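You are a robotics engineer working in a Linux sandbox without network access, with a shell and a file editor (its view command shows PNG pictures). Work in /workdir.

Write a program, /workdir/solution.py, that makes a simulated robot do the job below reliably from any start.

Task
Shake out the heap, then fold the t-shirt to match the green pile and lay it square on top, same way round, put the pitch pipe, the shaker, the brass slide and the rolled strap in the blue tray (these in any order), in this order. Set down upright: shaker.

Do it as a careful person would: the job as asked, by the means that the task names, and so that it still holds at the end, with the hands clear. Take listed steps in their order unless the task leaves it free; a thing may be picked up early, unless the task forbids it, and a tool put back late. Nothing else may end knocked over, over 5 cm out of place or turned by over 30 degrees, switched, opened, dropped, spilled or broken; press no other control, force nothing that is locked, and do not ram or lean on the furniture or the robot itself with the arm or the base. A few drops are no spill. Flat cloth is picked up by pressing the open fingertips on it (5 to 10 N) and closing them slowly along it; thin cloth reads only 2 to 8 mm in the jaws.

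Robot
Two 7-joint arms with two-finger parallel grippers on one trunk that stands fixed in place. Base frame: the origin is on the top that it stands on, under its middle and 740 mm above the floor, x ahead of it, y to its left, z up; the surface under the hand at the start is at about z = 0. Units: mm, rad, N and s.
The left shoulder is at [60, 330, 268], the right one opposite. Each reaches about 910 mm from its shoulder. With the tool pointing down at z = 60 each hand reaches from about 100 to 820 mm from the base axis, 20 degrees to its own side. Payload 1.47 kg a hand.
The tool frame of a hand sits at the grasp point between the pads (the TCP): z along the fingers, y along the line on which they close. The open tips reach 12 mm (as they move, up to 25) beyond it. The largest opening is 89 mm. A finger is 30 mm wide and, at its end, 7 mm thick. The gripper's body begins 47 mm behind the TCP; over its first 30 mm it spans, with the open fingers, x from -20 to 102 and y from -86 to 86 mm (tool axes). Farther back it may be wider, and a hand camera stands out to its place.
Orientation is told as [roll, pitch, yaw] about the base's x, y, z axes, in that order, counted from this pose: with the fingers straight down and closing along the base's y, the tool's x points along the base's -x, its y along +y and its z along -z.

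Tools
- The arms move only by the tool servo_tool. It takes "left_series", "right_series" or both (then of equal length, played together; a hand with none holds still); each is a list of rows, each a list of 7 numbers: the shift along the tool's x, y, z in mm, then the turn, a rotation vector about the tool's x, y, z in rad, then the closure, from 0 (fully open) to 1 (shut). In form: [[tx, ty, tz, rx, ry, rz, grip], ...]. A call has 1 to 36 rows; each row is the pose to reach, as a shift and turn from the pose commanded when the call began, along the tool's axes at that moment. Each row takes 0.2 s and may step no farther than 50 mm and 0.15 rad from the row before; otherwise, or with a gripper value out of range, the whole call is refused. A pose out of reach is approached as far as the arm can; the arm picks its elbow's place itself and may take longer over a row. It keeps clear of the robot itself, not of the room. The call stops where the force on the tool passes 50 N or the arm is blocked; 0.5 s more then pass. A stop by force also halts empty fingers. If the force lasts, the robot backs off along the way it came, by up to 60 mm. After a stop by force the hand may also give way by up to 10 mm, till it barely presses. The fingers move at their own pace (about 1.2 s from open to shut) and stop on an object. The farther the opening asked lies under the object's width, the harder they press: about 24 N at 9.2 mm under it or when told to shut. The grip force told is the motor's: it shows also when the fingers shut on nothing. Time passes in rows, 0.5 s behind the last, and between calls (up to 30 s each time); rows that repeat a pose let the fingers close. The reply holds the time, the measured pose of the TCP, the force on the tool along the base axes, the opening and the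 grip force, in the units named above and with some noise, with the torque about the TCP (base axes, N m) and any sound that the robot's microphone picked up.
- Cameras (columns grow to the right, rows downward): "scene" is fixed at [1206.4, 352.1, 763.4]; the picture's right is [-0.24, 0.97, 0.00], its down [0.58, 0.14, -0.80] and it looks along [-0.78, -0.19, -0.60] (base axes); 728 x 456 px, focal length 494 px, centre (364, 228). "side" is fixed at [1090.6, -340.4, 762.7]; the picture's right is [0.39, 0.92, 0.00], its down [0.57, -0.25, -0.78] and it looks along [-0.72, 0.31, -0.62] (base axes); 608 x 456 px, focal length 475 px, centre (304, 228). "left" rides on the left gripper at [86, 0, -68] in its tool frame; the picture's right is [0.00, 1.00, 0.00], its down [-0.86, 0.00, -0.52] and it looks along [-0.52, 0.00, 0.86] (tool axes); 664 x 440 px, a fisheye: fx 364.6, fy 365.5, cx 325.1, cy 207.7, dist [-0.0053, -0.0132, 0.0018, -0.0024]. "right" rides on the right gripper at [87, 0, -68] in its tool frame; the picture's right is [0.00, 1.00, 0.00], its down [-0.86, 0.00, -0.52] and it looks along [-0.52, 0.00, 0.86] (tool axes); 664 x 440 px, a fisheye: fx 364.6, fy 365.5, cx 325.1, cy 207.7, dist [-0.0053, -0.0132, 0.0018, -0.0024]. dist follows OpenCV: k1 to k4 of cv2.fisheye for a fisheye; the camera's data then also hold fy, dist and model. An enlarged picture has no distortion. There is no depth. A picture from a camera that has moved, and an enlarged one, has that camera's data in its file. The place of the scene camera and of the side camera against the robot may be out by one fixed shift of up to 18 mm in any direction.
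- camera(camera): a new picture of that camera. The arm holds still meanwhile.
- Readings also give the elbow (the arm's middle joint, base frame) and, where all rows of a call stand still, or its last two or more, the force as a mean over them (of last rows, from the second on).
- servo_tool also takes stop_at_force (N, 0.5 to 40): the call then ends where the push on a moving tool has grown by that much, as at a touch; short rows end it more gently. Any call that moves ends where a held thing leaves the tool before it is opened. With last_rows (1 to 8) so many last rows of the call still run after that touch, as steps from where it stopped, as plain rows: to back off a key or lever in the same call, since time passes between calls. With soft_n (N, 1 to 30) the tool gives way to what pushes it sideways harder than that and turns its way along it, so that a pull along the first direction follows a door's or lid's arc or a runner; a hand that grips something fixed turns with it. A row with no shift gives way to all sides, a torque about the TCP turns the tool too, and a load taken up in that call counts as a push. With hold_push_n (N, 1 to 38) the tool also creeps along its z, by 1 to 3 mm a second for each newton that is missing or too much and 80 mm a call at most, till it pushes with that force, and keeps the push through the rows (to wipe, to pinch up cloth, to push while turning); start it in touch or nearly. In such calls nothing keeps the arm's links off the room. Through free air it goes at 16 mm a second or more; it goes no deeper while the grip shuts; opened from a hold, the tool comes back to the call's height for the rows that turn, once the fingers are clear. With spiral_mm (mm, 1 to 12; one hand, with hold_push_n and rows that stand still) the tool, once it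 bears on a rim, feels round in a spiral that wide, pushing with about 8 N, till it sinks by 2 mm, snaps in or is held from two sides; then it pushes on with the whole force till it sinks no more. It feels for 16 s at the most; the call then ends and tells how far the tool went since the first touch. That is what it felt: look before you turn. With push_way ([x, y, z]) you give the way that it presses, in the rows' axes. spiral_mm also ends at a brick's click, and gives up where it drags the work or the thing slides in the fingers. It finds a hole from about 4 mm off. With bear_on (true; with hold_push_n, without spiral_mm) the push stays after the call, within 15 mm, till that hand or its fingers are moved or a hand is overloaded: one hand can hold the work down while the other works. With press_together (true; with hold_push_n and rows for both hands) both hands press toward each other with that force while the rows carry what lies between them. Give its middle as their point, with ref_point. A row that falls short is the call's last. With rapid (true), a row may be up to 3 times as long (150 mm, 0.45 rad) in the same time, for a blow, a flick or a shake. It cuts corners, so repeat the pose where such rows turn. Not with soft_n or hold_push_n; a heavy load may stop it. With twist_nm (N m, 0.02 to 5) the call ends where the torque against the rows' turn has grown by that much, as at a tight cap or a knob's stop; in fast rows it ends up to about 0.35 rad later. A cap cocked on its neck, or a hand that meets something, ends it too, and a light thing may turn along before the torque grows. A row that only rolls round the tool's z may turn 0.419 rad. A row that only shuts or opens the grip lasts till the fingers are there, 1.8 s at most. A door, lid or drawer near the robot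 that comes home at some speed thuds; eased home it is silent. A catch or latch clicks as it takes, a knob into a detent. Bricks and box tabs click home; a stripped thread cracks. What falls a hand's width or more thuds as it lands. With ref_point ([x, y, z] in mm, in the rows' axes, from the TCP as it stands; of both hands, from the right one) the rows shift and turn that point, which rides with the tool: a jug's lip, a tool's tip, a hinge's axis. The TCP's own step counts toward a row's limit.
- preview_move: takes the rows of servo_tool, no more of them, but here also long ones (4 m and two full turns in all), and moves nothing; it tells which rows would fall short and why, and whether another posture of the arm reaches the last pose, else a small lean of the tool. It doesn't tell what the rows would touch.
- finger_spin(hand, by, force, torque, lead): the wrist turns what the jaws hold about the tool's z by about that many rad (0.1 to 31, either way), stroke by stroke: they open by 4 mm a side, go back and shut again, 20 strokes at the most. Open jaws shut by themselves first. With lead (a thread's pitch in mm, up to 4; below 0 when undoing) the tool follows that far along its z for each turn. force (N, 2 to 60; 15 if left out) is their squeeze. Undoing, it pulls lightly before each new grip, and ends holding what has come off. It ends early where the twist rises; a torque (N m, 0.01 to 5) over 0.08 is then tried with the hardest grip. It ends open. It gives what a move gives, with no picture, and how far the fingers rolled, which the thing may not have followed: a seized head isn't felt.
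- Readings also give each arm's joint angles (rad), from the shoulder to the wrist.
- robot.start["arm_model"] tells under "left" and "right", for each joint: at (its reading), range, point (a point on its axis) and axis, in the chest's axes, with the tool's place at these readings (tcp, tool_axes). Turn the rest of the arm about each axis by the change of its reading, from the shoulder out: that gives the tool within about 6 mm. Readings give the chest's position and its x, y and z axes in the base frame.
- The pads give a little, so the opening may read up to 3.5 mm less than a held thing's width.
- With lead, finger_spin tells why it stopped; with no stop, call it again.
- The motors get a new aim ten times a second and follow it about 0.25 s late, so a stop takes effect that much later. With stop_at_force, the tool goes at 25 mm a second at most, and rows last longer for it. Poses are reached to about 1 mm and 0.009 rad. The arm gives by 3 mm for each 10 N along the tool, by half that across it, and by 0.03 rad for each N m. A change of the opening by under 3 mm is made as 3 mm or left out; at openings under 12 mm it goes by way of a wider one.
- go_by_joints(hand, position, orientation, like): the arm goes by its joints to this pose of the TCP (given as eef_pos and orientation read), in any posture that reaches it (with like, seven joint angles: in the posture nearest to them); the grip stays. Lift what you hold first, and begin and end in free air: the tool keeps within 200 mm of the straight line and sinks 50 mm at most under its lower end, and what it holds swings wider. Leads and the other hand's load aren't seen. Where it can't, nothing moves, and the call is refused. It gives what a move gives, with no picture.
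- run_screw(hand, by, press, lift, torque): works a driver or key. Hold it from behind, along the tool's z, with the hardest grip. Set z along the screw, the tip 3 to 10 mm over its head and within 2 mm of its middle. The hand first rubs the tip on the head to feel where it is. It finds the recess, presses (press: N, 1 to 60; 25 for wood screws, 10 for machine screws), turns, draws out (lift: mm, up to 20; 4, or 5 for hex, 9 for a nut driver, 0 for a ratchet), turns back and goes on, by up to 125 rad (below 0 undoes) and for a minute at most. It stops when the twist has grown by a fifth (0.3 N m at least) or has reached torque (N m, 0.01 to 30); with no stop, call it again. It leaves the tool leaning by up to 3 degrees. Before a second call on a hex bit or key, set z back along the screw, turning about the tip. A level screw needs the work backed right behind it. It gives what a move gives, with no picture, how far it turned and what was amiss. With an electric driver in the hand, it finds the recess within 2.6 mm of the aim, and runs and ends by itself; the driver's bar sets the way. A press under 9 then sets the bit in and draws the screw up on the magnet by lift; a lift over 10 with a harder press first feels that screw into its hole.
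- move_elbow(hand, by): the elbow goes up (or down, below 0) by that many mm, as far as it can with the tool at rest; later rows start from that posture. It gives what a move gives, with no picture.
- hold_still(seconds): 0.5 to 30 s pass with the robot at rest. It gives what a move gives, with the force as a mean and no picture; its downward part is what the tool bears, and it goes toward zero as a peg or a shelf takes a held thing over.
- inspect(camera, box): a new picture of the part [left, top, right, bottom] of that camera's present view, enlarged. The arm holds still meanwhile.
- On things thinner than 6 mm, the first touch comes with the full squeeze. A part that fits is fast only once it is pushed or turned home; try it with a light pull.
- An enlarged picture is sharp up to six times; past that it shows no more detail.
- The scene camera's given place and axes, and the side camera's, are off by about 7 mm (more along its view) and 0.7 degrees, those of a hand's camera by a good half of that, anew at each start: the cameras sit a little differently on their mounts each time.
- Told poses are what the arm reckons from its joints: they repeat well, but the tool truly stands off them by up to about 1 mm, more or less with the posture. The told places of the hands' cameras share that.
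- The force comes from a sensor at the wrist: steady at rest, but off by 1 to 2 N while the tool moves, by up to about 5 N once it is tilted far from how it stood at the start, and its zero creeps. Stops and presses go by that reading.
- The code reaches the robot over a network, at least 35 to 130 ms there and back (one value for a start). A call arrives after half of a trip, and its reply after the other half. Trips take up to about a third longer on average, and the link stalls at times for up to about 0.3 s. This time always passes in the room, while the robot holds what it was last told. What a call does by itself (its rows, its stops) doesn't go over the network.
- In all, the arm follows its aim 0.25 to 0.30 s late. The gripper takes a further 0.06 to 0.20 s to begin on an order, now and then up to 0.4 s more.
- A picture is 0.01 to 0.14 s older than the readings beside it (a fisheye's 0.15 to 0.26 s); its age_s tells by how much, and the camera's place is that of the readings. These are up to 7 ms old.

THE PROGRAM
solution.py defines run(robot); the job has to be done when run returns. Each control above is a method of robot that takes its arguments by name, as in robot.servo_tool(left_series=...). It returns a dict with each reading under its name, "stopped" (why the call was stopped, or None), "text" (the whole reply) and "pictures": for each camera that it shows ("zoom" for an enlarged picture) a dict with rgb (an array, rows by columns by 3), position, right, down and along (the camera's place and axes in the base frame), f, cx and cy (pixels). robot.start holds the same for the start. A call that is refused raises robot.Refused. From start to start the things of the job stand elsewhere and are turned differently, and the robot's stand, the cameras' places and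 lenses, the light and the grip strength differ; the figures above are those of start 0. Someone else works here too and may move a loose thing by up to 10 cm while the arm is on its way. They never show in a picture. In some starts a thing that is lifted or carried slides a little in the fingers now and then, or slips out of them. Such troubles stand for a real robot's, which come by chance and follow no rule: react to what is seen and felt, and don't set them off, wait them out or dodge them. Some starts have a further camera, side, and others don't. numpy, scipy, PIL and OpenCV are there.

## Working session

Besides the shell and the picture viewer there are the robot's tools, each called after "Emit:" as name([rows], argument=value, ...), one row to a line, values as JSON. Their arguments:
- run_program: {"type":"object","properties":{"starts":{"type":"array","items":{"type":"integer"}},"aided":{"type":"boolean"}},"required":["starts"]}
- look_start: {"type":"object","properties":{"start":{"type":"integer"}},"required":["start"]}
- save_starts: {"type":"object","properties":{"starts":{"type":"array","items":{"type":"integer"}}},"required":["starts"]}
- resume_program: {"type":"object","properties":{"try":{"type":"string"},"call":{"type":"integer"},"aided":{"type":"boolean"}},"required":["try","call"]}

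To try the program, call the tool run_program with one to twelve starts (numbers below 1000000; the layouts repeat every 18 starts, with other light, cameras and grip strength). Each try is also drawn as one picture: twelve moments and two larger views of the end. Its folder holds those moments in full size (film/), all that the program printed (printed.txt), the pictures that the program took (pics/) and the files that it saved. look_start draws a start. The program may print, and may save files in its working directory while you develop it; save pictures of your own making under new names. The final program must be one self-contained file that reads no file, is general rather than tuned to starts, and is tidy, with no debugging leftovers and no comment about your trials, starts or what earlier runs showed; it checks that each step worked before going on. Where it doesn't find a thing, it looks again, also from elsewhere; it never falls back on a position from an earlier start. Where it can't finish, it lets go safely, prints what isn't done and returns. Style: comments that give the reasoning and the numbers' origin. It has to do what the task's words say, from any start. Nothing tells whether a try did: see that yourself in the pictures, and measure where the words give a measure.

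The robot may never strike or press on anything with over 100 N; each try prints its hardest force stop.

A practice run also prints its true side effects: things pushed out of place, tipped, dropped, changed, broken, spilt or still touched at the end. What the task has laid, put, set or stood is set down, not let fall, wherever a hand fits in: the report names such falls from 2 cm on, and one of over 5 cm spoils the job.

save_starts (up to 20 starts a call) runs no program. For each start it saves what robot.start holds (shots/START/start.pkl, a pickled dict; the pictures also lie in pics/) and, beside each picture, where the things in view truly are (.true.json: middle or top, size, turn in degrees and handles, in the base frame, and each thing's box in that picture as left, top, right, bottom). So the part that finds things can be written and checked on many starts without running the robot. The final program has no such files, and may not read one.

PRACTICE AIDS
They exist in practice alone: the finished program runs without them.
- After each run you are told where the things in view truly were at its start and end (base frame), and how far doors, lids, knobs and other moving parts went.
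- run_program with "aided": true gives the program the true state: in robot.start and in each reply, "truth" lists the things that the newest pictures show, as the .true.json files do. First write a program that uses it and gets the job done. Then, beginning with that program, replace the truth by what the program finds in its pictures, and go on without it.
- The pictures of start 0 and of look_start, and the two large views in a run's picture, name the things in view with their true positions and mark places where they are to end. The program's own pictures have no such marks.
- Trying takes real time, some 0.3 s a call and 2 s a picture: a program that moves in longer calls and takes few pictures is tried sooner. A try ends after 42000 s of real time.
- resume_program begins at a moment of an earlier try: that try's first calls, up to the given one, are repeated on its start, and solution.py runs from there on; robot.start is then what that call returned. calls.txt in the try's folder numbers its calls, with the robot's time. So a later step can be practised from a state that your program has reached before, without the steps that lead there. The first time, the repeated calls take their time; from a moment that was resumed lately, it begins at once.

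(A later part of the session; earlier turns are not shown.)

```bash
cd /workdir && cat src/b_cloth.py
```

```text
# ---------------------------------------------------------------- seeing the shirt

# `pile` is the rectangle of the pile's top, its axis toward the collar, and `top` its height.
# `lane` is the y of the free strip of table in which the shirt is spread, and `far` the x
# up to which the table is known to reach.
Bench = namedtuple("Bench", "pile top lane far")
SMALLEST_SHIRT = 12000  # mm2; a third of a folded one


def print_area(plan, outline):
    inside = cv2.erode(np.uint8(plan.fill(outline)), np.ones((9, 9), np.uint8)) > 0
    return (inside & ~plan.green).sum() * plan.mm ** 2


def pile_box(outline):
    """The rectangle round a folded shirt, its axis toward the notch of the collar."""
    def notch(box):
        u, v = to_box(box, outline).T
        return box.length / 2 - u[np.abs(v) < 20].max()

    axis = box_of(outline).axis
    return max((box_along(outline, turned(axis, k * np.pi / 2)) for k in range(4)), key=notch)


def outline_near(arms, xy, level):
    """The outline of the green thing that lies about there, on that level."""
    for height in (450, 620):
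        plan = Plan(arms.look(xy + [20, 0], height), level, mm=1.0)
        for outline in plan.outlines(plan.green, SMALLEST_SHIRT):
            if distance(outline.mean(0), xy) < 120 and plan.shows_whole(outline):
                sketch('near', plan, [outline, box_corners(box_of(outline))])  #D
                return outline
    raise Trouble("the pile was not found again")


def see_shirt(arms, bench, about=None, height=635):
    """The outline of the shirt, in the lane unless told otherwise, and the area of its print that shows."""
    # From 635 mm up, the camera sees 265 mm ahead.
    about = (bench.far - 255, bench.lane) if about is None else about
    for shift in ((0, 0), (60, 0), (0, 150), (0, -150)):
        plan = Plan(arms.look(np.add(about, shift), height), 4)
        # The pile is as green as the shirt, which may touch it.
        block = [np.r_[corner, z] for corner in box_corners(bench.pile, 9) for z in (4, bench.top + 2)]
        outlines = plan.outlines(plan.green & ~plan.fill(hull(plan.on_level(block))), SMALLEST_SHIRT)
        if outlines and plan.shows_whole(outlines[0]):
            see_shirt.plan = plan  #D
            return outlines[0], print_area(plan, outlines[0])
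        height = 635
    raise Trouble("the shirt was not found")


def corners(outline):
    """Where the outline turns by over 0.7 rad, judged over 18 mm to each side."""
    before, after = outline - np.roll(outline, 9, 0), np.roll(outline, -9, 0) - outline
    turn = wrap(heading(after.T) - heading(before.T))
    sharpest = np.max([np.roll(turn, k) for k in range(-7, 8)], 0)
    return np.flatnonzero((turn >= sharpest) & (turn > 0.7))


def along_outline(outline, i, mm):
    return outline[(i + np.asarray(mm, int) // 2) % len(outline)]


def spot_in_corner(outline, i):
    """A place for both fingertips in the middle of a corner, and the way in which the corner opens."""
    way = unit(sum(unit(along_outline(outline, i, mm) - outline[i]) for mm in (20, -20)))
    return outline[i] + 18 * way, way


def spot_by_corner(outline, i):
    """A place beside a corner, just within the longer straight edge from it, and that edge's way."""
    def straight(sense):
        for length in range(16, len(outline), 2):
            edge = along_outline(outline, i, sense * np.arange(0, length + 1, 2)) - outline[i]
            if np.abs(edge @ perp(unit(edge[-1]))).max() > 5:
                return length
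        return 0

    sense = max((1, -1), key=straight)
    way = unit(along_outline(outline, i, 40 * sense) - along_outline(outline, i, 4 * sense))
    return outline[i] + 20 * way + 9 * sense * perp(way), way


def far_tips(outline):
    """The corners for the left and the right hand: the tips of the sleeves, as far as one can tell.

    Where the shoulders lie open, the tips are 490 mm apart with a nearly straight edge between
    them. In a heap, the corners that lie farthest apart are the best guess.
    """
    def worth(pair):
        i, j = pair
        chord = distance(outline[i], outline[j])
        edge = 2 * min(abs(i - j), len(outline) - abs(i - j))
        return chord + 0.3 * (outline[i, 1] - outline[j, 1]) + 300 * (chord > 440 and edge < 1.2 * chord)

    pairs = list(permutations(corners(outline), 2))
    if not pairs:
        raise Trouble("the shirt shows no corners")
    return max(pairs, key=worth)


def hem_corners(outline):
    """The left and the right end of the hem if it lies open at the far side, else None."""
    i, j = (np.argmax(outline @ [1, 0.6 * side]) for side in (1, -1))
    across = unit(outline[i] - outline[j])
    edge = np.roll(outline, -j, 0)[:(i - j) % len(outline) + 1]
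    straight = np.abs((edge - outline[j]) @ perp(across)).max() < 25
    # The body is 305 mm wide, and its sides leave the hem at right angles.
    square = all(abs((along_outline(outline, k, mm) - outline[k]) @ across) < 30 for k, mm in ((i, 80), (j, -80)))
    return (outline[i], outline[j]) if straight and square and 275 < distance(outline[i], outline[j]) < 340 else None


def between_sides(box, outline, first, last):
    """The box, laid midway between the outline's sides as they run from `first` to `last` along its axis."""
    u, v = to_box(box, outline).T
    sides = [(first < u) & (u < last) & (side * v > 40) for side in (1, -1)]
    if min(map(np.count_nonzero, sides)) < 20:
        raise Trouble("the shirt has lost its shape")
    left, right = (np.polyfit(u[on], v[on], 1) for on in sides)
    slope, middle = (left + right) / 2
    return Box(from_box(box, 0, middle), turned(box.axis, slope), box.length, left[1] - right[1])


def body_box(outline, left, right):
    """The rectangle of a spread shirt without its sleeves, its axis from the collar to the hem."""
    hem = Box((left + right) / 2, -perp(unit(left - right)), 0, 0)
    # The sides give a truer middle line than the corners, which the fingers have disturbed.
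    return to_ends(between_sides(hem, outline, -200, -25), outline)


def near_edge(box, outline, aside):
    """How far along the box's axis the cloth begins, so far to either side of its middle."""
    u, v = to_box(box, outline).T
    return max(u[np.abs(v - aside * side) < 6].min(initial=0) for side in (1, -1))


def to_ends(body, outline):
    """The body's rectangle, drawn out from the tips of the collar to the hem."""
    u, v = to_box(body, outline).T
    neck, hem = u[np.abs(v) < 80].min(), np.median(u[(np.abs(v) < 70) & (u > u.max() - 40)])
    return body._replace(centre=from_box(body, (neck + hem) / 2, 0), length=hem - neck)


# ---------------------------------------------------------------- handling cloth

def tip_pose(hand, point, camera_way, opening, lean):
    """The pose that has the lowest edge of the fingertips at the point's height."""
    pose = make_pose(hand, point, camera_way, opening, lean)
    axes = tool_axes(pose)
    pose[:3] += [0, 0, FINGER_HALF_WIDTH * abs(axes[2, 0])] - tip_depth(opening) * axes[:, 2]
    return pose


def pinch_pose(hand, xy, camera_way, least_tilt=0.0):
    """Both fingertips on flat cloth. The hand tilts in the fingers' own plane, so they press alike."""
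    lean = lean_to_reach(hand, [*xy, 25], camera_way, span=ARM_SPAN + 8)
    if np.linalg.norm(lean) < least_tilt:
        lean = least_tilt * camera_way
    return tip_pose(hand, [*xy, 0.3], camera_way, 26, lean)


def approach(hand, pose):
    """Poses 150 and 100 mm over a pinch."""
    return [reaching(hand, moved(pose, up=150)), moved(pose, up=100)]


def pinch(arms, poses, inward, push=5.5):
    """Presses the open tips on the cloth and shuts them; a hand that misses tries nearer to `inward`."""
    arms.travel({hand: approach(hand, pose) for hand, pose in poses.items()}, clear=150)
    unloaded = {hand: arms.upward_force(hand) for hand in poses}
    for _ in range(3):
        arms.go({hand: [moved(pose, up=30), moved(pose, up=9), pose] for hand, pose in poses.items()})
        for _ in range(3):
            excess = {hand: arms.upward_force(hand) - unloaded[hand] - push for hand in poses}
            # The arm gives by 0.3 mm for each newton.
            nearer = {hand: moved(arms.aim[hand], up=np.clip(0.33 * more, -2, 9))
                      for hand, more in excess.items() if not -0.55 * push < more < push}
            if not nearer:
                break
            arms.go(nearer)
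        arms.grip(poses, 0)
        # Two layers read 2 mm or more.
        poses = {hand: moved(pose, by=8 * unit(inward - pose[:2])) for hand, pose in poses.items() if arms.opening(hand) < 1.2}
        if not poses:
            return
        log('MISSED PINCH', list(poses))  #D
    raise Trouble("the cloth could not be pinched")


def carry(arms, goals, **options):
    """Moves hands that hold cloth, and checks that they still do."""
    arms.go({hand: [moved(pose, opening=0) for pose in poses] for hand, poses in goals.items()}, **options)
    if min(map(arms.opening, goals)) < 0.8:
        raise Trouble("the cloth slipped out of the fingers")


def release(arms, sweeps):
    """Opens, and sweeps low before rising, which draws the fingers out of cloth that hooks round them."""
    def path(hand, sweep):
        opened = moved(arms.aim[hand], opening=38)
        return [opened, moved(opened, sweep, 10), reaching(hand, moved(opened, sweep, 70))]

    arms.go({hand: path(hand, sweep) for hand, sweep in sweeps.items()})


# ---------------------------------------------------------------- shaking out

def side_by_side(x, y, half_gap, z):
    """Both hands, shut, to either side of y. Their cameras point inward, clear of the cloth below."""
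    points = {hand: [x, y + SIDE[hand] * half_gap, z] for hand in HANDS}
    return {hand: make_pose(hand, point, [0, -SIDE[hand]], 0, lean_to_reach(hand, point, span=600))
            for hand, point in points.items()}


def shake(arms, x, y, half_gap, low, high):
    arms.play(in_turn(*(side_by_side(x, y, half_gap, z) for z in (low, high, low, high, high))), rapid=True)


def drag_within_reach(arms, outline, i, hand):
    """If `hand` can't pinch that corner, the other one drags it nearer; tells whether it did."""
    def tilt(xy):
        return np.linalg.norm(lean_to_reach(hand, [*xy, 20], span=ARM_SPAN + 8))

    spot, way = spot_in_corner(outline, i)
    # Tilted by over 0.8 rad, the fingers no longer gather the cloth.
    if tilt(spot) < 0.79:
        return False
    way_to_go = next((mm for mm in range(0, 300, 5) if tilt(spot + [0, SIDE[hand] * mm]) < 0.55), 300)
    shift = np.array([-10, SIDE[hand] * (way_to_go + 8)])
    helper = other(hand)
    pinch(arms, {helper: pinch_pose(helper, spot, way, 0.4)}, outline.mean(0), push=4)
    carry(arms, {helper: [moved(arms.aim[helper], 15 * unit(shift), 8), moved(arms.aim[helper], shift, 5)]})
    release(arms, {helper: (0, 0)})
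    return True


def shake_by_sleeves(arms, bench, outline, heaped):
    """Lifts the shirt by two far tips, pulls it taut, shakes it and lays it down toward the robot."""
    tips = dict(zip(HANDS, far_tips(outline)))
    for hand, i in tips.items():
        if drag_within_reach(arms, outline, i, hand):
            return
    poses = {}
    for hand, i in tips.items():
        spot, way = spot_by_corner(outline, i) if heaped and hand == hand_at(outline.mean(0)) else spot_in_corner(outline, i)
        # A hand that reaches far has to tilt away from its shoulder; beside a heap, a tilt keeps the camera off it.
        if np.linalg.norm(lean_to_reach(hand, [*spot, 20], span=ARM_SPAN + 8)) > 0.3:
            way = unit(spot - SHOULDER[hand])
        poses[hand] = pinch_pose(hand, spot, way, 0.35 * (heaped and hand != hand_at(outline.mean(0))))
    sketch('tips', see_shirt.plan, [outline], [p[:2] + 24.5 * tool_axes(p)[:2, 2] for p in poses.values()])  #D
    pinch(arms, poses, outline.mean(0), push=4.5)
    # Held at 430 mm, the shirt hangs clear of the table and of the pile; both arms reach that near the middle.
    y = np.clip(bench.lane, -120, 170)
    toward = np.sign(bench.lane - outline[:, 1].mean())
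    lifted = {hand: moved(arms.aim[hand], (-25, 30 * (SIDE[hand] + toward)), 130) for hand in HANDS}
    carry(arms, in_turn(lifted, side_by_side(520, y, 200, 430)))
    arms.feel({hand: moved(arms.aim[hand], (0, 75 * SIDE[hand])) for hand in HANDS}, step=5, force=2.5)
    half_gap = (arms.aim["left"][1] - arms.aim["right"][1]) / 2 - 4
    shake(arms, 520, y, half_gap, 340, 430)
    arms.robot.camera(camera='scene')  #D
    # The lower edge lands at the far side, and the hands close in so that the sleeves stay within the lane.
    x = min(bench.far - 15, 680)
    carry(arms, in_turn(side_by_side(x, bench.lane, half_gap, 360), side_by_side(x - 255, bench.lane, half_gap - 20, 130),
                        side_by_side(max(x - 340, 290), bench.lane, min(half_gap, 185), 48)))
    release(arms, {hand: (0, 0) for hand in HANDS})


def shake_by_hem(arms, bench, left, right):
    """Lifts the shirt by the corners of its hem, shakes it and casts it down flat, the collar near."""
    across = unit(left - right)
    spots = {"left": left - 18 * across + 11 * perp(across), "right": right + 18 * across + 11 * perp(across)}
    pinch(arms, {hand: pinch_pose(hand, spot, -SIDE[hand] * across) for hand, spot in spots.items()},
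          (left + right) / 2 + 200 * perp(across))
    half_gap = distance(*spots.values()) / 2 + 2
    carry(arms, in_turn(side_by_side(left[0] - 140, bench.lane, half_gap, 220), side_by_side(300, bench.lane, half_gap, 485)))
    shake(arms, 300, bench.lane, half_gap, 420, 510)
    start, end = np.array([190, 465]), np.array([min(bench.far - 35, 670), 38])
    carry(arms, in_turn(side_by_side(start[0], bench.lane, half_gap, start[1])))
    # A brisk cast, forward a little ahead of downward, lands the shoulders first and drags the sleeves open.
    cast = start + (end - start) * np.array([(0.24, 0.16), (0.47, 0.38), (0.69, 0.62), (0.87, 0.84), (1, 1), (1, 1)])
    arms.play(in_turn(*(side_by_side(x, bench.lane, half_gap, z) for x, z in cast)), rapid=True)
    release(arms, {hand: (10, 0) for hand in HANDS})


def spread_shirt(arms, bench, about):
    """Shakes the shirt out till it lies flat and face down; returns its outline and its body."""
    outline, _ = see_shirt(arms, bench, about, 420)
    for _ in range(6):
        hem = hem_corners(outline)
        log('SPREAD', hem, area(outline), time.strftime('%H:%M:%S'))  #D
        if hem:
            shake_by_hem(arms, bench, *hem)
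        else:
            # Spread out, the shirt covers 140000 mm2.
            shake_by_sleeves(arms, bench, outline, heaped=area(outline) < 60000)
        outline, printed = see_shirt(arms, bench)
        sketch('spread', see_shirt.plan, [outline])  #D
        hem = hem_corners(outline)
        # From the collar to the hem it measures 425 mm; its print, on the chest, covers 4000 mm2.
        if hem and np.ptp(outline @ perp(unit(hem[0] - hem[1]))) > 405 and printed < 1000:
            return outline, body_box(outline, *hem)
    raise Trouble("the shirt would not lie flat and face down")


# ---------------------------------------------------------------- folding

def flap_path(start, end, level, end_level):
    """Points on a flattened half circle: the flap stays slack, so the rest is not dragged along."""
    span = distance(start, end)
    return [np.r_[(start + end) / 2 + (start - end) / 2 * np.cos(t), (0.36 * span + 8) * np.sin(t) + level + (end_level - level) * t / np.pi]
            for t in np.linspace(0, np.pi, max(5, int(span / 30)) + 1)]


def fold_flap(arms, body, start, end, end_level):
    """One hand, whichever reaches better, takes the cloth at `start` over to `end` (in the body's axes)."""
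    start, end = from_box(body, *start), from_box(body, *end)

    def awkward(hand):
        reach = distance([start, end], SHOULDER[hand])
        return max(reach.max() - 640, 2 * (ARM_FOLDED - reach.min()), 0) + 0.01 * reach.max()

    hand = min(HANDS, key=awkward)
    pinch(arms, {hand: pinch_pose(hand, start, body.axis)}, body.centre)
    carry(arms, {hand: [tip_pose(hand, point, body.axis, 0, lean_to_reach(hand, point + [0, 0, 25]))
                        for point in flap_path(start, end, 0, end_level)[1:]]})
    release(arms, {hand: 22 * unit(end - start)})


def sleeve_spot(body, outline, side, along):
    """A place just within a sleeve's opening, about so far along from the collar, in the body's axes."""
    u, v = to_box(body, outline).T
    return to_box(body, outline[np.argmax(side * v - 0.7 * np.abs(u + body.length / 2 - along))]) - [0, 13 * side]


def fold_sides(arms, bench, flat, body):
    """Folds both sides in, to the pile's width; returns the outline and the rectangle of the strip."""
    def mirrored(v):
        # The roll of the fold and the cloth in the jaws take up some 17 mm.
        return np.sign(v) * (bench.pile.width + 17) - v

    def look():
        outline = see_shirt(arms, bench)[0]
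        sketch('fold', see_shirt.plan, [outline, box_corners(body._replace(width=bench.pile.width))])  #D
        return outline

    def fold_hem_corners(outline):
        u, v = to_box(body, outline).T
        done = False
        for side in (1, -1):
            i = np.argmax(np.where(u > body.length / 2 - 120, side * v + 0.8 * u, -np.inf))
            log('hem corner', side, u[i] - body.length / 2, v[i])  #D
            if side * v[i] > bench.pile.width / 2 + 22:
                start = (u[i] - 16, v[i] - 11 * side)
                if not VAR['hem_first']: start = to_box(body, spot_in_corner(outline, i)[0])  #D
                fold_flap(arms, body, start, (body.length / 2 - 16 - VAR['short'], mirrored(side * (body.width / 2 - 11 + VAR['hem_in']))), 11)
                done = True
        return look() if done else outline

    outline = flat
    if VAR['hem_first']:  #D
        outline = fold_hem_corners(outline)
    for side, level in ((1, 11), (-1, 16)):
        # Folding the hem has drawn the sleeves in and toward the hem. The picture before tells their
        # true length, and taking them back as they go over keeps the side seams taut.
        spot = sleeve_spot(body, outline, side, VAR['sleeve'])
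        reach = max(side * spot[1], side * sleeve_spot(body, flat, side, VAR['sleeve'] - VAR['back'])[1])
        log('sleeve', side, spot + [body.length / 2, 0], reach)  #D
        fold_flap(arms, body, spot, (spot[0] - VAR['back'], mirrored(side * (reach + VAR['extra']))), level)
    outline = fold_hem_corners(look())
    strip = to_ends(between_sides(body, outline, 50 - body.length / 2, body.length / 2 - 25), outline)
    u, v = to_box(strip, outline).T  #D
    log('STRIP', strip, to_box(body, strip.centre), [[round(side * (side * v[np.abs(u - at) < 6]).max()) for side in (1, -1)] for at in np.linspace(-strip.length / 2 + 45, strip.length / 2 - 20, 7)])  #D
    check_size("strip", box_along(outline, strip.axis), body.length, bench.pile.width)
    return outline, strip


def check_size(name, box, length, width):
    """Beyond 45 mm, a fold has come undone or the cloth has bunched."""
    if max(abs(box.length - length), abs(box.width - width)) > 45:
        raise Trouble(f"the {name} measures {box.length:.0f} by {box.width:.0f} mm")


# Ways for one of two hands to hold a band of cloth by its side: which way the camera points
# (1 inward, -1 outward), how far the fingers tilt inward, and how far the hand is turned.
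# An inward camera needs a tilt that lifts it over the other hand.
HOLDS = [(camera, tilt, turn) for camera, tilts in ((-1, (0.15, 0.3, 0.42)), (1, (0.45, 0.6, 0.78)))
         for tilt in tilts for turn in (0, 0.4, -0.4, 0.8, -0.8)]
# The point midway between the two hands' fingertips, the band's axis, half the hands' gap, and their opening.
Station = namedtuple("Station", "point axis half_gap opening")


def held_path(hand, hold, stations):
    """How awkward that hold is along the stations, and the hand's poses at them."""
    camera, tilt, turn = hold
    poses, extra = [], []
    for point, axis, half_gap, opening in stations:
        inward = -SIDE[hand] * perp(axis)
        # Tilted fingers touch with their outer corner.
        tip = point - np.r_[(half_gap - 12 * np.sin(tilt)) * inward, 0]
        way = turned(inward, turn)
        lean = tilt * way
        for _ in range(2):
            lean = lean_to_reach(hand, tip_pose(hand, tip, way, 0, lean), lean=tilt * way)
        poses.append(tip_pose(hand, tip, camera * way, opening, lean))
        extra.append(distance(lean, tilt * way))
    last = max(k for k, station in enumerate(stations) if not station.opening)
    camera_low = min((tool_axes(poses[k]) @ [102, 0, -47 - 24])[2] for k in (0, last)) < 15
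    unwinds = np.abs(np.diff([pose[5] for pose in poses])).max() > 2
    # At the pinch, any further lean would lift one fingertip off the cloth.
    return abs(turn) + 0.3 * tilt + 6 * extra[0] + extra[last] + 100 * (camera_low or unwinds), poses


def carry_with_both(arms, held, leaving, push, inward):
    """Pinches a band of cloth with both hands at the first station, carries it, lets go and withdraws.

    The arms work close together, so the whole way is tried out first, the way out included.
    """
    def reached(paths):
        return arms.can_reach({hand: approach(hand, poses[0]) + poses for hand, poses in paths.items()})

    arms.travel({})
    choices = []
    for hand in HANDS:
        ranked = sorted((held_path(hand, hold, held + leaving) + (hold,) for hold in HOLDS), key=lambda choice: choice[0])
        choices.append(list(islice((choice for choice in ranked if choice[0] < 100 and reached({hand: choice[1]})), 8)))
    for left, right in sorted(product(*choices), key=lambda pair: pair[0][0] + pair[1][0]):
        paths = {"left": left[1], "right": right[1]}
        if reached(paths):
            break
    else:
        log('NO HOLD', [[(round(c[0], 2), c[2]) for c in cs] for cs in choices])  #D
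        raise Trouble("the two hands can't reach along the way")
    log('HOLD', round(left[0], 2), left[2], round(right[0], 2), right[2])  #D
    if VAR.get('dry'): return dry_run(arms, paths)  #D
    pinch(arms, {hand: poses[0] for hand, poses in paths.items()}, inward, push)
    carry(arms, {hand: poses[1:len(held)] for hand, poses in paths.items()})
    arms.robot.camera(camera='scene')  #D
    arms.go({hand: poses[len(held):] for hand, poses in paths.items()})


def fold_in_half(arms, bench, outline, strip):
    """Takes the collar end over to the hem, which brings the chest up; returns the packet's outline and rectangle."""
    # The shoulders slope; both fingertips have to be on the cloth.
    start = near_edge(strip, outline, 72) + 21
    # The fold's roll takes 8 mm. The collar has to stand out far enough to hide the hem.
    overhang = np.clip(2 * (bench.pile.length + 5) - (strip.length - 8), 20, 35)
    # The collar ends 17 mm farther on than it lay from the fingers.
    end = overhang - start - 17
    log('half', start + strip.length / 2, overhang, end - strip.length / 2)  #D
    path = flap_path(from_box(strip, start, 0), from_box(strip, end, 0), 2.5, 19)
    held = [Station(point, strip.axis, half_gap, 0) for point, half_gap in zip(path, np.linspace(64, 68, len(path)))]
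    # Sweeping on before they rise, the fingers turn out the collar, which they had held doubled back.
    leaving = [Station(path[-1] + np.r_[on * strip.axis, up], strip.axis, 68, 38) for on, up in ((0, 0), (35, 10), (35, 60), (-80, 170))]
    carry_with_both(arms, [held[0]._replace(opening=30)] + held[1:], leaving, 5.5, strip.centre)
    if VAR.get('dry'): return  #D
    outline = outline_near(arms, from_box(strip, strip.length / 4, 0), 15)
    packet = box_along(outline, strip.axis)
    log('PACKET', packet, time.strftime('%H:%M:%S'))  #D
    check_size("packet", packet, bench.pile.length, bench.pile.width)
    return outline, between_sides(packet, outline, 15 - packet.length / 2, packet.length / 2 - 45)


def raised(spot, way, length, level):
    """Points by which cloth that lies from `spot` along `way` is peeled up, till `length` of it hangs."""
    return [np.r_[spot + way * length * on, level + length * up] for on, up in ((0, 0), (0.2, 0.42), (0.55, 0.78), (1, 1))]


def lay_on_pile(arms, bench, outline, packet):
    """Lets the folded shirt hang from both hands by its fold, and lays it on the pile without dragging.

    Held by the fold, no layer can slip out, and its own weight draws it smooth.
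    """
    pile = bench.pile
    # The open jaws span 40 mm, all of which they gather. Let go, the fold ends 30 mm from their middle.
    hanging = max(packet.length, pile.length) - 36
    up = raised(from_box(packet, near_edge(packet, outline, 62) + 21, 0), packet.axis, hanging, 4)
    down = raised(from_box(pile, 30 - pile.length / 2, 0), pile.axis, hanging, bench.top + 10)[::-1]
    over_table, over_pile = (np.r_[point[:2], down[0][2] + 30] for point in (up[-1], down[0]))
    held = [Station(up[0], packet.axis, 62, 40)] + [Station(point, packet.axis, 65, 0) for point in up[1:] + [over_table]]
    # A wait over the pile lets the swing die down.
    held += [Station(point, pile.axis, 65, 0) for point in [over_pile] * 3 + down]
    leaving = [Station(point, pile.axis, 65, 50) for point in (down[-1], down[-1] + [0, 0, 30], down[-2] + [0, 0, 10], down[-3])]
    log('transfer', packet, hanging, up[0], down[-1])  #D
    carry_with_both(arms, held, leaving + [Station(over_table, packet.axis, 120, 50)], 7, packet.centre)


def check_on_pile(arms, bench):
    """The task allows 25 mm between the edges of the shirt and those of the pile."""
    outline = outline_near(arms, bench.pile.centre, bench.top + 15)
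    log('LAID', box_of(outline, bench.pile.axis), to_box(bench.pile, outline).min(0), to_box(bench.pile, outline).max(0), bench.pile, time.strftime('%H:%M:%S'))  #D
    arms.robot.inspect(camera=hand_at(bench.pile.centre), box=[180, 40, 470, 300])  #D
    beyond = outside_box(bench.pile, outline).max()
    if beyond > 25:
        raise Trouble(f"it stands out from the pile by {beyond:.0f} mm")


def fold_shirt(arms, bench, heap):
    outline, body = spread_shirt(arms, bench, heap)
    log('BODY', body, time.strftime('%H:%M:%S'))  #D
    outline, strip = fold_sides(arms, bench, outline, body)
    outline, packet = fold_in_half(arms, bench, outline, strip)
    bench = bench._replace(pile=box_of(outline_near(arms, bench.pile.centre, bench.top - 3), bench.pile.axis))
    lay_on_pile(arms, bench, outline, packet)
    check_on_pile(arms, bench)
```

```bash
cd /workdir && cat src/c_things.py src/d_run.py src/t_dry.py src/t_things.py src/t_var.py; cat dev/fake2.py
```

```text
# ---------------------------------------------------------------- the small things

# All four are upright cylinders. Sizes are as measured; `face` is the width of the coloured top
# where only the top bears the colour. `slot` is the place in the tray, along and across it: two
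# rows, each with a wide and a narrow thing, set so that the fingers fit beside them.
Kind = namedtuple("Kind", "name colour diameter height face slot")
KINDS = (Kind("pitch pipe", "red", 52, 17, 46, (36, 24)),
         Kind("brass slide", "yellow", 25, 50, None, (36, -42)),
         Kind("rolled strap", "purple", 46, 40, 46, (-36, 29)),
         Kind("shaker", "yellow", 36, 52, None, (-36, -37)))
TRAY_RIM, TRAY_FLOOR = 36.0, 4.0
BASE_PLATE = 66.0  # radius of an arm's foot
# `lying` is the way of a fallen thing's axis, and None for one that stands.
Thing = namedtuple("Thing", "kind xy lying")
AROUND = np.array([way_of(a) for a in np.linspace(0, 2 * np.pi, 24, endpoint=False)])


def colour_masks(plan):
    """Colours are judged against the wood's, which takes out the light and the colour cast."""
    r, g, b = np.moveaxis(np.log(plan.rgb + 6), -1, 0)
    wood = plan.seen & (r - b > 0.35) & (r - g > 0.1) & (g > np.log(40))
    if not wood.any():
        raise Trouble("the table is not in the picture")
    reddish, bluish = r - g - np.median((r - g)[wood]), b - g - np.median((b - g)[wood])
    masks = {"red": (reddish > 0.3) & (bluish > -0.15),
             "yellow": bluish < -0.25,
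             "purple": (bluish > 0.55) & (reddish > -0.27),
             "blue": (bluish > 0.5) & (reddish < -0.4)}
    return {colour: mask & plan.seen for colour, mask in masks.items()}


def rims(kind, xy, lying, floor):
    """Points on the edges that bound a thing's colour."""
    radius = kind.diameter / 2
    if lying is not None:
        ring = np.c_[AROUND[:, :1] * perp(lying), AROUND[:, 1] + 1] * radius
        return np.vstack([ring + np.r_[xy + end * kind.height / 2 * lying, floor] for end in (1, -1)])
    top = np.c_[xy + AROUND * (kind.face or kind.diameter) / 2, np.full(len(AROUND), floor + kind.height)]
    # In the tray, glossy sides mirror its blue.
    return top if kind.face or floor else np.vstack([top, top - [0, 0, kind.height]])


def fit_thing(plan, outline, kind, lying, floor):
    """Shifts a model till it reaches as far as the outline in all directions; gives the misfit too."""
    extent, xy = (outline @ AROUND.T).max(0), outline.mean(0)
    for _ in range(5):
        gap = extent - (plan.on_level(rims(kind, xy, lying, floor)) @ AROUND.T).max(0)
        xy = xy + 1.8 * gap @ AROUND / len(AROUND)
    # Blur and the colour threshold widen or narrow an outline evenly, so that counts for half.
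    # In doubt, a thing stands.
    return np.hypot(gap.std(), gap.mean() / 2) + 0.5 * (lying is not None), Thing(kind, xy, lying)


def find_things(pic, tray=None):
    """The tray, as the rectangle of its rim, and the things by name, as far as the picture shows them."""
    y = pic["position"][1]
    plan = Plan(pic, TRAY_RIM, (60, 640, y - 380, y + 380), mm=1.0)
    masks = colour_masks(plan)
    for rim in map(hull, plan.outlines(masks["blue"], 12000)):
        if box_fill(rim) > 0.93 and plan.shows_whole(rim):
            tray = box_of(rim)
            break
    fits = []
    for colour in {kind.colour for kind in KINDS}:
        # Closing bridges the pipe's letters and the slide's shiny rim.
        mask = cv2.morphologyEx(np.uint8(masks[colour]), cv2.MORPH_CLOSE, np.ones((5, 5), np.uint8))
        for outline in plan.outlines(mask, 200)[:6]:
            floor = TRAY_FLOOR * (tray is not None and outside_box(tray, outline.mean(0)) < 0)
            # The two tall things may have been knocked over.
            fits.append(min((fit_thing(plan, outline, kind, lying, floor) for kind in KINDS if kind.colour == colour
                             for lying in [None, *([] if kind.face else AROUND[:12])]), key=lambda fit: fit[0]))
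    things = {thing.kind.name: thing for misfit, thing in sorted(fits, key=lambda fit: -fit[0]) if misfit < 3.0}
    log('   see', *[(t.kind.name[:5], float(round(m, 1)), t.xy.round().tolist(), t.lying) for m, t in fits])  #D
    sketch('things', plan, [plan.on_level(rims(*t, 0)) for t in things.values()] + ([box_corners(tray)] if tray else []))  #D
    return tray, things


def survey_things(arms, hand, about):
    """Looks from one place after another till the tray and all four things have been seen."""
    tray, things = None, {}
    # Shiny tops glare when seen from straight above, so the later views are from well aside.
    for shift, height in (((0, 0), 450), ((-60, 170), 450), ((-60, -190), 450), ((-90, 0), 400), ((40, 0), 620)):
        tray, seen = find_things(arms.look(about + shift, height, hand), tray)
        for k, t in seen.items(): log('   err', k, k in arms.truth and t.xy - arms.truth[k]['centre'][:2], k in arms.truth and arms.truth[k]['tilt'])  #D
        if tray and 'lesson box' in arms.truth: log('   err tray', tray.centre - arms.truth['lesson box']['top'][:2], tray[1:])  #D
        things = {**seen, **things}
        if tray and len(things) == len(KINDS):
            break
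    if tray is None:
        raise Trouble("the tray was not found")
    return tray, things


def footprint(thing):
    """Radius and height of the room that a thing takes."""
    kind = thing.kind
    if thing.lying is None:
        return kind.diameter / 2, kind.height
    return np.hypot(kind.diameter, kind.height) / 2, kind.diameter


def clearance(pose, things, tray):
    """The least room between the hand, on its way down to the pose, and what stands about."""
    opening = (1 - pose[6]) * FULL_OPENING
    # Fingers are 7 mm thick at the tip and widen toward their links; the camera's bracket reaches
    # 102 mm to the side, 47 mm behind the TCP.
    points = [(x, side * (opening / 2 + out * thick), tip_depth(opening) - back)
              for back, thick in ((0, 7), (15, 10), (30, 13), (45, 22), (60, 36))
              for x in (-FINGER_HALF_WIDTH, 0, FINGER_HALF_WIDTH) for side in (1, -1) for out in (0, 1)]
    points += [(x, y, -47) for x in (50, 75, 102) for y in (-20, 0, 20)]
    points = pose[:3] + np.array(points) @ tool_axes(pose).T
    xy, z = points[:, :2], points[:, 2]
    rooms = [np.maximum(np.abs(outside_box(tray, xy) + 2) - 2, z - TRAY_RIM)]
    rooms += [distance(xy, foot) - BASE_PLATE for foot in SHOULDER.values()]
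    for thing in things:
        radius, height = footprint(thing)
        rooms.append(np.maximum(distance(xy, thing.xy) - radius, z - height - TRAY_FLOOR))
    return np.min(rooms)


def grasp_pose(hand, thing, camera_way, tilt):
    """Open fingers round a thing. They tilt in their own plane only, so they still meet it flat."""
    kind = thing.kind
    # Tips 28 mm under the top hold a thing above its middle and stay clear of the tray's rim.
    tips = max(footprint(thing)[1] - 28, 4) + FINGER_HALF_WIDTH * np.sin(abs(tilt))
    pose = make_pose(hand, [*thing.xy, 0], camera_way, kind.diameter + 17, tilt * camera_way)
    pose[:3] = np.r_[thing.xy, tips + 10] - (tip_depth(kind.diameter) - 10) * tool_axes(pose)[:, 2]
    return pose


def plan_grasp(arms, hand, things, names, tray):
    """The named thing and the grasp with the most room that the arm can reach."""
    options = []
    for name in names:
        thing, rest = things[name], [t for t in things.values() if t.kind.name != name]
        for camera_way in AROUND if thing.lying is None else (thing.lying, -thing.lying):
            for tilt in (0, -0.2, -0.35, 0.3):
                pose = grasp_pose(hand, thing, camera_way, tilt)
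                # Over 10 mm of room is enough; then an upright hand and a short way to the tray count.
                worth = (min(clearance(pose, rest, tray), 10) - 8 * abs(tilt) + camera_way @ tray.axis
                         - distance(thing.xy, tray.centre) / 40)
                options.append((worth, thing, camera_way, tilt, pose))
    for worth, thing, camera_way, tilt, pose in sorted(options, key=lambda option: -option[0])[:80]:
        if arms.can_reach({hand: [moved(pose, up=100), pose]}):
            log('grasp', thing.kind.name, round(worth, 1), camera_way, tilt, round(clearance(pose, [t for t in things.values() if t is not thing], tray), 1))  #D
            return thing, camera_way, tilt
    raise Trouble("no way was found to take the " + names[0])


def still_there(pic, thing, tray):
    """Whether the thing's colour shows over most of where it should."""
    x, y = thing.xy
    plan = Plan(pic, TRAY_RIM, (x - 150, x + 150, y - 150, y + 150), mm=1.0)
    shape = plan.fill(hull(plan.on_level(rims(*thing, TRAY_FLOOR * (outside_box(tray, thing.xy) < 0)))))
    share = colour_masks(plan)[thing.kind.colour][shape].mean()
    log('   there', thing.kind.name, round(share, 2))  #D
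    return share > 0.4


def pick_up(arms, hand, thing, camera_way, tilt, tray):
    """Takes the thing after a last look from just above it; returns the pose of the grasp."""
    kind = thing.kind
    pose = grasp_pose(hand, thing, camera_way, tilt)
    arms.hurry({hand: [moved(pose, up=100)] * 2})
    if not still_there(arms.picture(hand), thing, tray):
        raise Trouble("the " + kind.name + " has moved")
    arms.go({hand: moved(pose, up=footprint(thing)[1] - pose[2] + 35)})
    if arms.feel({hand: pose}, step=5, force=6):
        raise Trouble("the fingers met something beside the " + kind.name)
    arms.grip([hand], 0)
    if abs(arms.opening(hand) - kind.diameter) > 7:
        raise Trouble("the " + kind.name + " was missed")
    return arms.aim[hand].copy()


def set_in_tray(arms, hand, thing, grasp, rest, tray):
    """Carries the held thing low, so that it has not far to fall, and sets it down by touch."""
    kind = thing.kind
    slot = from_box(tray, *kind.slot)
    # Turning about the vertical alone keeps the thing upright, whatever the hand's tilt.
    turn = yaw_for(hand, slot, tray.axis) - grasp[5]
    down = np.r_[slot + turned(grasp[:2] - thing.xy, turn), grasp[2] + TRAY_FLOOR, turned(grasp[3:5], turn), grasp[5] + turn, 1]
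    route = np.linspace(thing.xy, slot, 30)
    over = max([TRAY_RIM] + [footprint(t)[1] + TRAY_FLOOR for t in rest
                             if distance(route, t.xy).min() < footprint(t)[0] + kind.diameter / 2 + 14]) + 8
    arms.go({hand: [moved(grasp, up=over)] * 2 + [moved(down, up=over - TRAY_FLOOR)] * 2}, step=35)
    if arms.opening(hand) < kind.diameter - 7:
        raise Trouble("the " + kind.name + " slipped out")
    touched = arms.feel({hand: moved(down, up=-5)}, step=3, force=3)
    log('   set', kind.name, touched, arms.aim[hand][2] - down[2])  #D
    arms.grip([hand], kind.diameter + 10)
    arms.go({hand: moved(arms.aim[hand], up=70)})


def fill_tray(arms, hand, about):
    """Puts the things in the tray one by one, with a new look each time; returns those left out."""
    for _ in range(3 * len(KINDS)):
        tray, things = survey_things(arms, hand, about)
        about = (tray.centre + np.mean([t.xy for t in things.values()] or [tray.centre], 0)) / 2 + [50, 0]
        left_out = [k.name for k in KINDS if k.name not in things or not stands_in(tray, things[k.name])]
        names = [name for name in left_out if name in things]
        if not names:
            break
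        try:
            thing, camera_way, tilt = plan_grasp(arms, hand, things, names, tray)
            grasp = pick_up(arms, hand, thing, camera_way, tilt, tray)
            set_in_tray(arms, hand, thing, grasp, [t for t in things.values() if t is not thing], tray)
        except Trouble as trouble:
            print("Trying again:", trouble)
            log("TROUBLE", trouble)  #D
            arms.grip([hand], 70)
    return left_out


def stands_in(tray, thing):
    upright = thing.lying is None or thing.kind.name != "shaker"
    return upright and outside_box(tray, thing.xy) < -thing.kind.diameter / 2 + 3


# ---------------------------------------------------------------- the job

def feel_height(arms, xy):
    """The height of what lies there, by a light touch."""
    hand = hand_at(xy)
    arms.travel({hand: [make_pose(hand, [*xy, 130], AHEAD)] * 2})
    if not arms.feel({hand: moved(arms.aim[hand], up=-100)}, step=5, force=1.5):
        raise Trouble("the pile was not felt")
    return arms.aim[hand][2] - tip_depth(0)


def survey(arms):
    """Finds the pile, the heap and the small things; returns the bench and the places of the other two."""
    greens, tray, things = [], None, {}
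    for y in (-380, 380, 0, -600, 600):
        pic = arms.look(np.array([400, y]), 635)
        plan = Plan(pic, 30)
        if len(greens) < 2:
            # The pile is the squarer one, and shows its print.
            greens = sorted(plan.outlines(plan.green, SMALLEST_SHIRT)[:2], key=lambda o: -box_fill(o) - print_area(plan, o) / area(o))
        found, seen = find_things(pic)
        if found:
            tray, things = found, {**seen, **things}
        if len(greens) > 1 and len(things) > 2:
            break
    else:
        raise Trouble("the pile, the heap and the tray were not all found")
    pile, heap = greens
    places = np.array([thing.xy for thing in things.values()])
    about = (tray.centre + places.mean(0)) / 2
    arms.calibrate({hand_at(pile.mean(0)): pile.mean(0), other(hand_at(pile.mean(0))): about})
    top = feel_height(arms, box_of(pile).centre)
    # The outline is that of the top shirt's rounded edge, 3 mm lower.
    pile = pile_box(outline_near(arms, box_of(pile).centre, top - 3))
    # The lane lies midway between the pile's board, 20 mm wider than the pile, and the small things,
    # but no farther from the board than the 245 mm that a sleeve reaches.
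    side = np.sign(about[1] - pile.centre[1])
    board = (side * box_corners(pile)[:, 1]).max() + 20
    lane = side * min((board + (side * places[:, 1]).min() - 25) / 2, board + 245)
    far = see_shirt(arms, Bench(pile, top, lane, None), heap.mean(0) + [25, 0], 420)[0][:, 0].max()
    log('BENCH', pile, top, lane, far)  #D
    return Bench(pile, top, lane, far), heap.mean(0) + [25, 0], about


def let_go(arms, bench):
    """Lowers whatever cloth is held to the table, and opens the hands."""
    held = [hand for hand in HANDS if arms.aim[hand][6] > 0.95]
    down = side_by_side(450, bench.lane, 140, 60)
    if held and max(arms.aim[hand][2] for hand in held) > 120:
        arms.play(arms.paths({hand: down[hand] for hand in HANDS}))
    release(arms, {hand: (0, 0) for hand in HANDS})


def run(robot):
    arms = Arms(robot)
    bench, heap, about = survey(arms)
    try:
        fold_shirt(arms, bench, heap)
    except Trouble as trouble:
        print("Not done: the shirt is not folded onto the pile;", trouble)
        log('FAILED', trouble)  #D
        let_go(arms, bench)
    left_out = fill_tray(arms, hand_at(about), about + [50, 0])
    log('LEFT OUT', left_out)  #D
    if left_out:
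        print("Not done: not seen standing in the tray:", ", ".join(left_out))
    arms.travel({})


VAR = {'dry': 1, 'end': 'collar'}
def run(robot):
    arms = Arms(robot)
    bench, heap, about = survey(arms)
    log(arms.truth.get('folded green t-shirt'))
    hem = min(bench.far - 35, 670) + 16
    body = Box(np.array([hem - 214, bench.lane]), AHEAD, 428, 312)
    outline = resample(body.centre + np.array([(214, 90), (-194, 90), (-214, 50), (-204, 0), (-214, -50), (-194, -90), (214, -90)]))
    for step in ('half', 'collar', 'fold'):
        t = time.time()
        try:
            if step == 'half':
                fold_in_half(arms, bench, outline, body)
            else:
                VAR['end'] = step
                lay_on_pile(arms, bench, Box(np.array([hem + 14 - 108, bench.lane]), AHEAD, 217, 185), from_box(body, 214, 0))
        except Trouble as e:
            log('TROUBLE', step, e)
        log('took', step, round(time.time() - t))
def run(robot):
    arms = Arms(robot)
    arms.travel({h: [view_pose(h, np.array([400, SIDE[h] * 380]), 635)] * 2 for h in HANDS})
    tray, things = find_things(arms.picture('left'))
    plan = Plan(arms.picture('right'), 30)
    pile = max(plan.outlines(plan.green, 12000)[:2], key=box_fill)
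    about = (tray.centre + np.mean([t.xy for t in things.values()], 0)) / 2
    arms.calibrate({'left': about, 'right': box_of(pile).centre})
    for hgt in (600, 400):
        plan = Plan(arms.look(box_of(pile).centre + [20, 0], hgt, 'right'), 47, mm=1.0)
        box = box_of(min(plan.outlines(plan.green, 12000), key=lambda c: distance(c.mean(0), pile.mean(0))))
        log('pile', box, round(np.degrees(heading(box.axis)), 1), arms.truth.get('folded green t-shirt'))
    left = fill_tray(arms, 'left', about + [50, 0])
    log('LEFT OUT', left)
    print('left out', left)


_V = {0: (1, 140, 'collar'), 1: (1, 140, 'fold'), 2: (1, 110, 'fold'), 3: (1, 110, 'collar'), 4: (0, 140, 'collar'), 6: (0, 140, 'fold'),
      7: (1, 125, 'collar'), 9: (1, 125, 'collar'), 10: (0, 125, 'collar'), 11: (1, 125, 'fold'), 12: (1, 140, 'fold'), 16: (0, 125, 'fold')}.get(START % 18, (1, 125, 'collar'))
VAR = dict(hem_first=_V[0], sleeve=_V[1], end=_V[2], hem_in=6)
"""Stand-in robot without physics. Paints a flat scene for each picture; the shirt's outline is scripted. Catches coding errors, endless loops and over-long rows."""
import sys, pickle, json, glob, os, time, numpy as np, cv2
sys.path.insert(0,'/workdir/dev')
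from util import load
from scipy.spatial.transform import Rotation as Rot
D=np.diag([-1.,1,-1])
class Refused(Exception): pass
class Fake:
    Refused=Refused
    def __init__(s,n):
        s.start=pickle.load(open(f'/workdir/shots/{n%18}/start.pkl','rb')); s.st=dict(s.start); s.st['text']=''; s.st['stopped']=None; s.width=3; s.calls=0; s.low=1e9
    def servo_tool(s,**k):
        s.st=dict(s.st); lim=3 if k.get('rapid') else 1; s.calls+=1; assert s.calls<900
        s.st['stopped']='touch' if k.get('stop_at_force') in (1.5,2.5,3) else None
        for h in ('left','right'):
            rows=k.get(h+'_series')
            if not rows: continue
            assert len(rows)<=36 and np.isfinite(rows).all()
            prev=np.zeros(7)
            for r in rows:
                r=np.array(r); assert np.linalg.norm(r[:3]-prev[:3])<=50*lim,(r,prev)
                assert (Rot.from_rotvec(r[3:6])*Rot.from_rotvec(prev[3:6]).inv()).magnitude()<=0.15*lim,(r,prev); prev=r
            if k.get('stop_at_force')==1.5: r[:3]*=.57
            if k.get('stop_at_force')==2.5: r[:3]*=.3
            R=Rot.from_euler('xyz',s.st[h+'_orientation']).as_matrix()@D
            s.st[h+'_eef_pos']=[float(v) for v in np.round(s.st[h+'_eef_pos']+R@r[:3],1)]
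            s.st[h+'_orientation']=list(Rot.from_matrix(R@Rot.from_rotvec(r[3:6]).as_matrix()@D).as_euler('xyz'))
            s.st[h+'_width']=round(max(s.width,89*(1-r[6])),1); n=len(rows)
            s.st[h+'_force']=[0,0,5. if s.st[h+'_eef_pos'][2]<40 else 0.]
        s.st['t']+=0.2*n+0.6
        return s.st
    def camera(s,camera): return {'pictures':{camera:s.pic}}
    def inspect(s,camera,box): return {'pictures':{'zoom':None}}
    def hold_still(s,seconds): return s.st
    def preview_move(s,**k):
        if max(map(len,k.values()))>36: print('preview too long'); raise Refused()
        return {'text':'every row is in reach'}
def outline(G,run,n,k):
    fs=[f for f in sorted(glob.glob(f'/workdir/runs/{run}_start{n}/pics/*.png')) if ('left' in f or 'right' in f) and '000_' not in f]
    plan=G['Plan'](load(fs[k]),4); return plan,plan.outlines(plan.green,12000)[0]
def main(n):
    os.makedirs(f'/tmp/fake/x_start{n}',exist_ok=True); os.chdir(f'/tmp/fake/x_start{n}')
    for f in glob.glob('*'): os.remove(f)
    G={}; exec(compile(open('/workdir/solution.py').read(),'solution.py','exec'),G); G['sketch']=lambda *a:None
    T={}
    for f in glob.glob(f'/workdir/shots/{n}/pics/*.true.json'):
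        for t in json.load(open(f))['things']: T[t['name']]=t
    r=Fake(n); r.pic=load('/workdir/runs/010_start2/pics/002_left.png')
    P={0:(318,-247,19),1:(289,-328,-8),2:(291,-470,2),3:(363,-249,3),4:(335,-202,-21),5:(351,-368,-15),6:(315,-309,13),7:(275,-93,-6),9:(315,-446,-20),10:(330,-397,4),11:(347,-467,-6),12:(331,-386,24),13:(355,-366,-21),15:(305,-212,-2),16:(243,-573,-21)}.get(n,(300,-330,0))
    p=T.get('folded green t-shirt') or dict(centre=P,yaw=P[2]-90); pile=G['Box'](np.array(p['centre'][:2]),G['way_of'](np.radians(p['yaw']+90)),216,179)
    heap=np.array(T['green t-shirt']['centre'][:2]); names=[k.name for k in G['KINDS']]
    things={k.name:G['Thing'](k,np.array(T[k.name]['centre'][:2]),None) for k in G['KINDS']}
    tray=G['Box'](np.array(T['lesson box']['top'][:2]),G['AHEAD'],156,146)
    board=G['box_corners'](pile)[:,1].max()+20; lane=min((board+min(t.xy[1] for t in things.values())-25)/2,board+245); far=heap[0]+100
    def survey(arms):
        for xy in (pile.centre,heap,tray.centre): arms.look(xy+[20,0],450)
        G['feel_height'](arms,pile.centre)
        return G['Bench'](pile,48,lane,far),heap,(tray.centre+things['shaker'].xy)/2
    script=[(2,3,heap)]+([(10,4,heap+[0,30]),(10,5,None)] if n in (10,11,12) else [])+[(2,4,None),(2,5,None),(2,6,None),(2,7,None),(2,8,None)]
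    def see_shirt(arms,bench,about=None,height=635):
        arms.look(np.array((bench.far-255,bench.lane) if about is None else about),height)
        m,k,at=script.pop(0) if len(script)>1 else script[0]
        plan,o=outline(G,'010',m,k); see_shirt.plan=plan
        return (o-o.mean(0)+at if at is not None else o+[min(far-35,670)+16-650,lane+(117 if m==2 else 41)]),0
    def outline_near(arms,xy,level):
        arms.look(xy+[20,0],450); return G['resample'](G['box_corners'](pile if level>30 else G['Box'](np.array(xy),G['AHEAD'],218,186)))
    def survey_things(arms,hand,about,*a):
        arms.look(about,450,hand); return tray,dict(things)
    old=G['pick_up']
    def pick_up(arms,hand,thing,*a):
        r.width=thing.kind.diameter; things[thing.kind.name]=thing._replace(xy=G['from_box'](tray,*thing.kind.slot)); return old(arms,hand,thing,*a)
    G.update(survey=survey,see_shirt=see_shirt,outline_near=outline_near,survey_things=survey_things,still_there=lambda *a:True,pick_up=pick_up)
    t=time.time(); G['run'](r); print(n,'ok calls',r.calls,'sim',round(r.st['t']),'cpu',round(time.time()-t,1))
for n in map(int,sys.argv[1:]): main(n)
```

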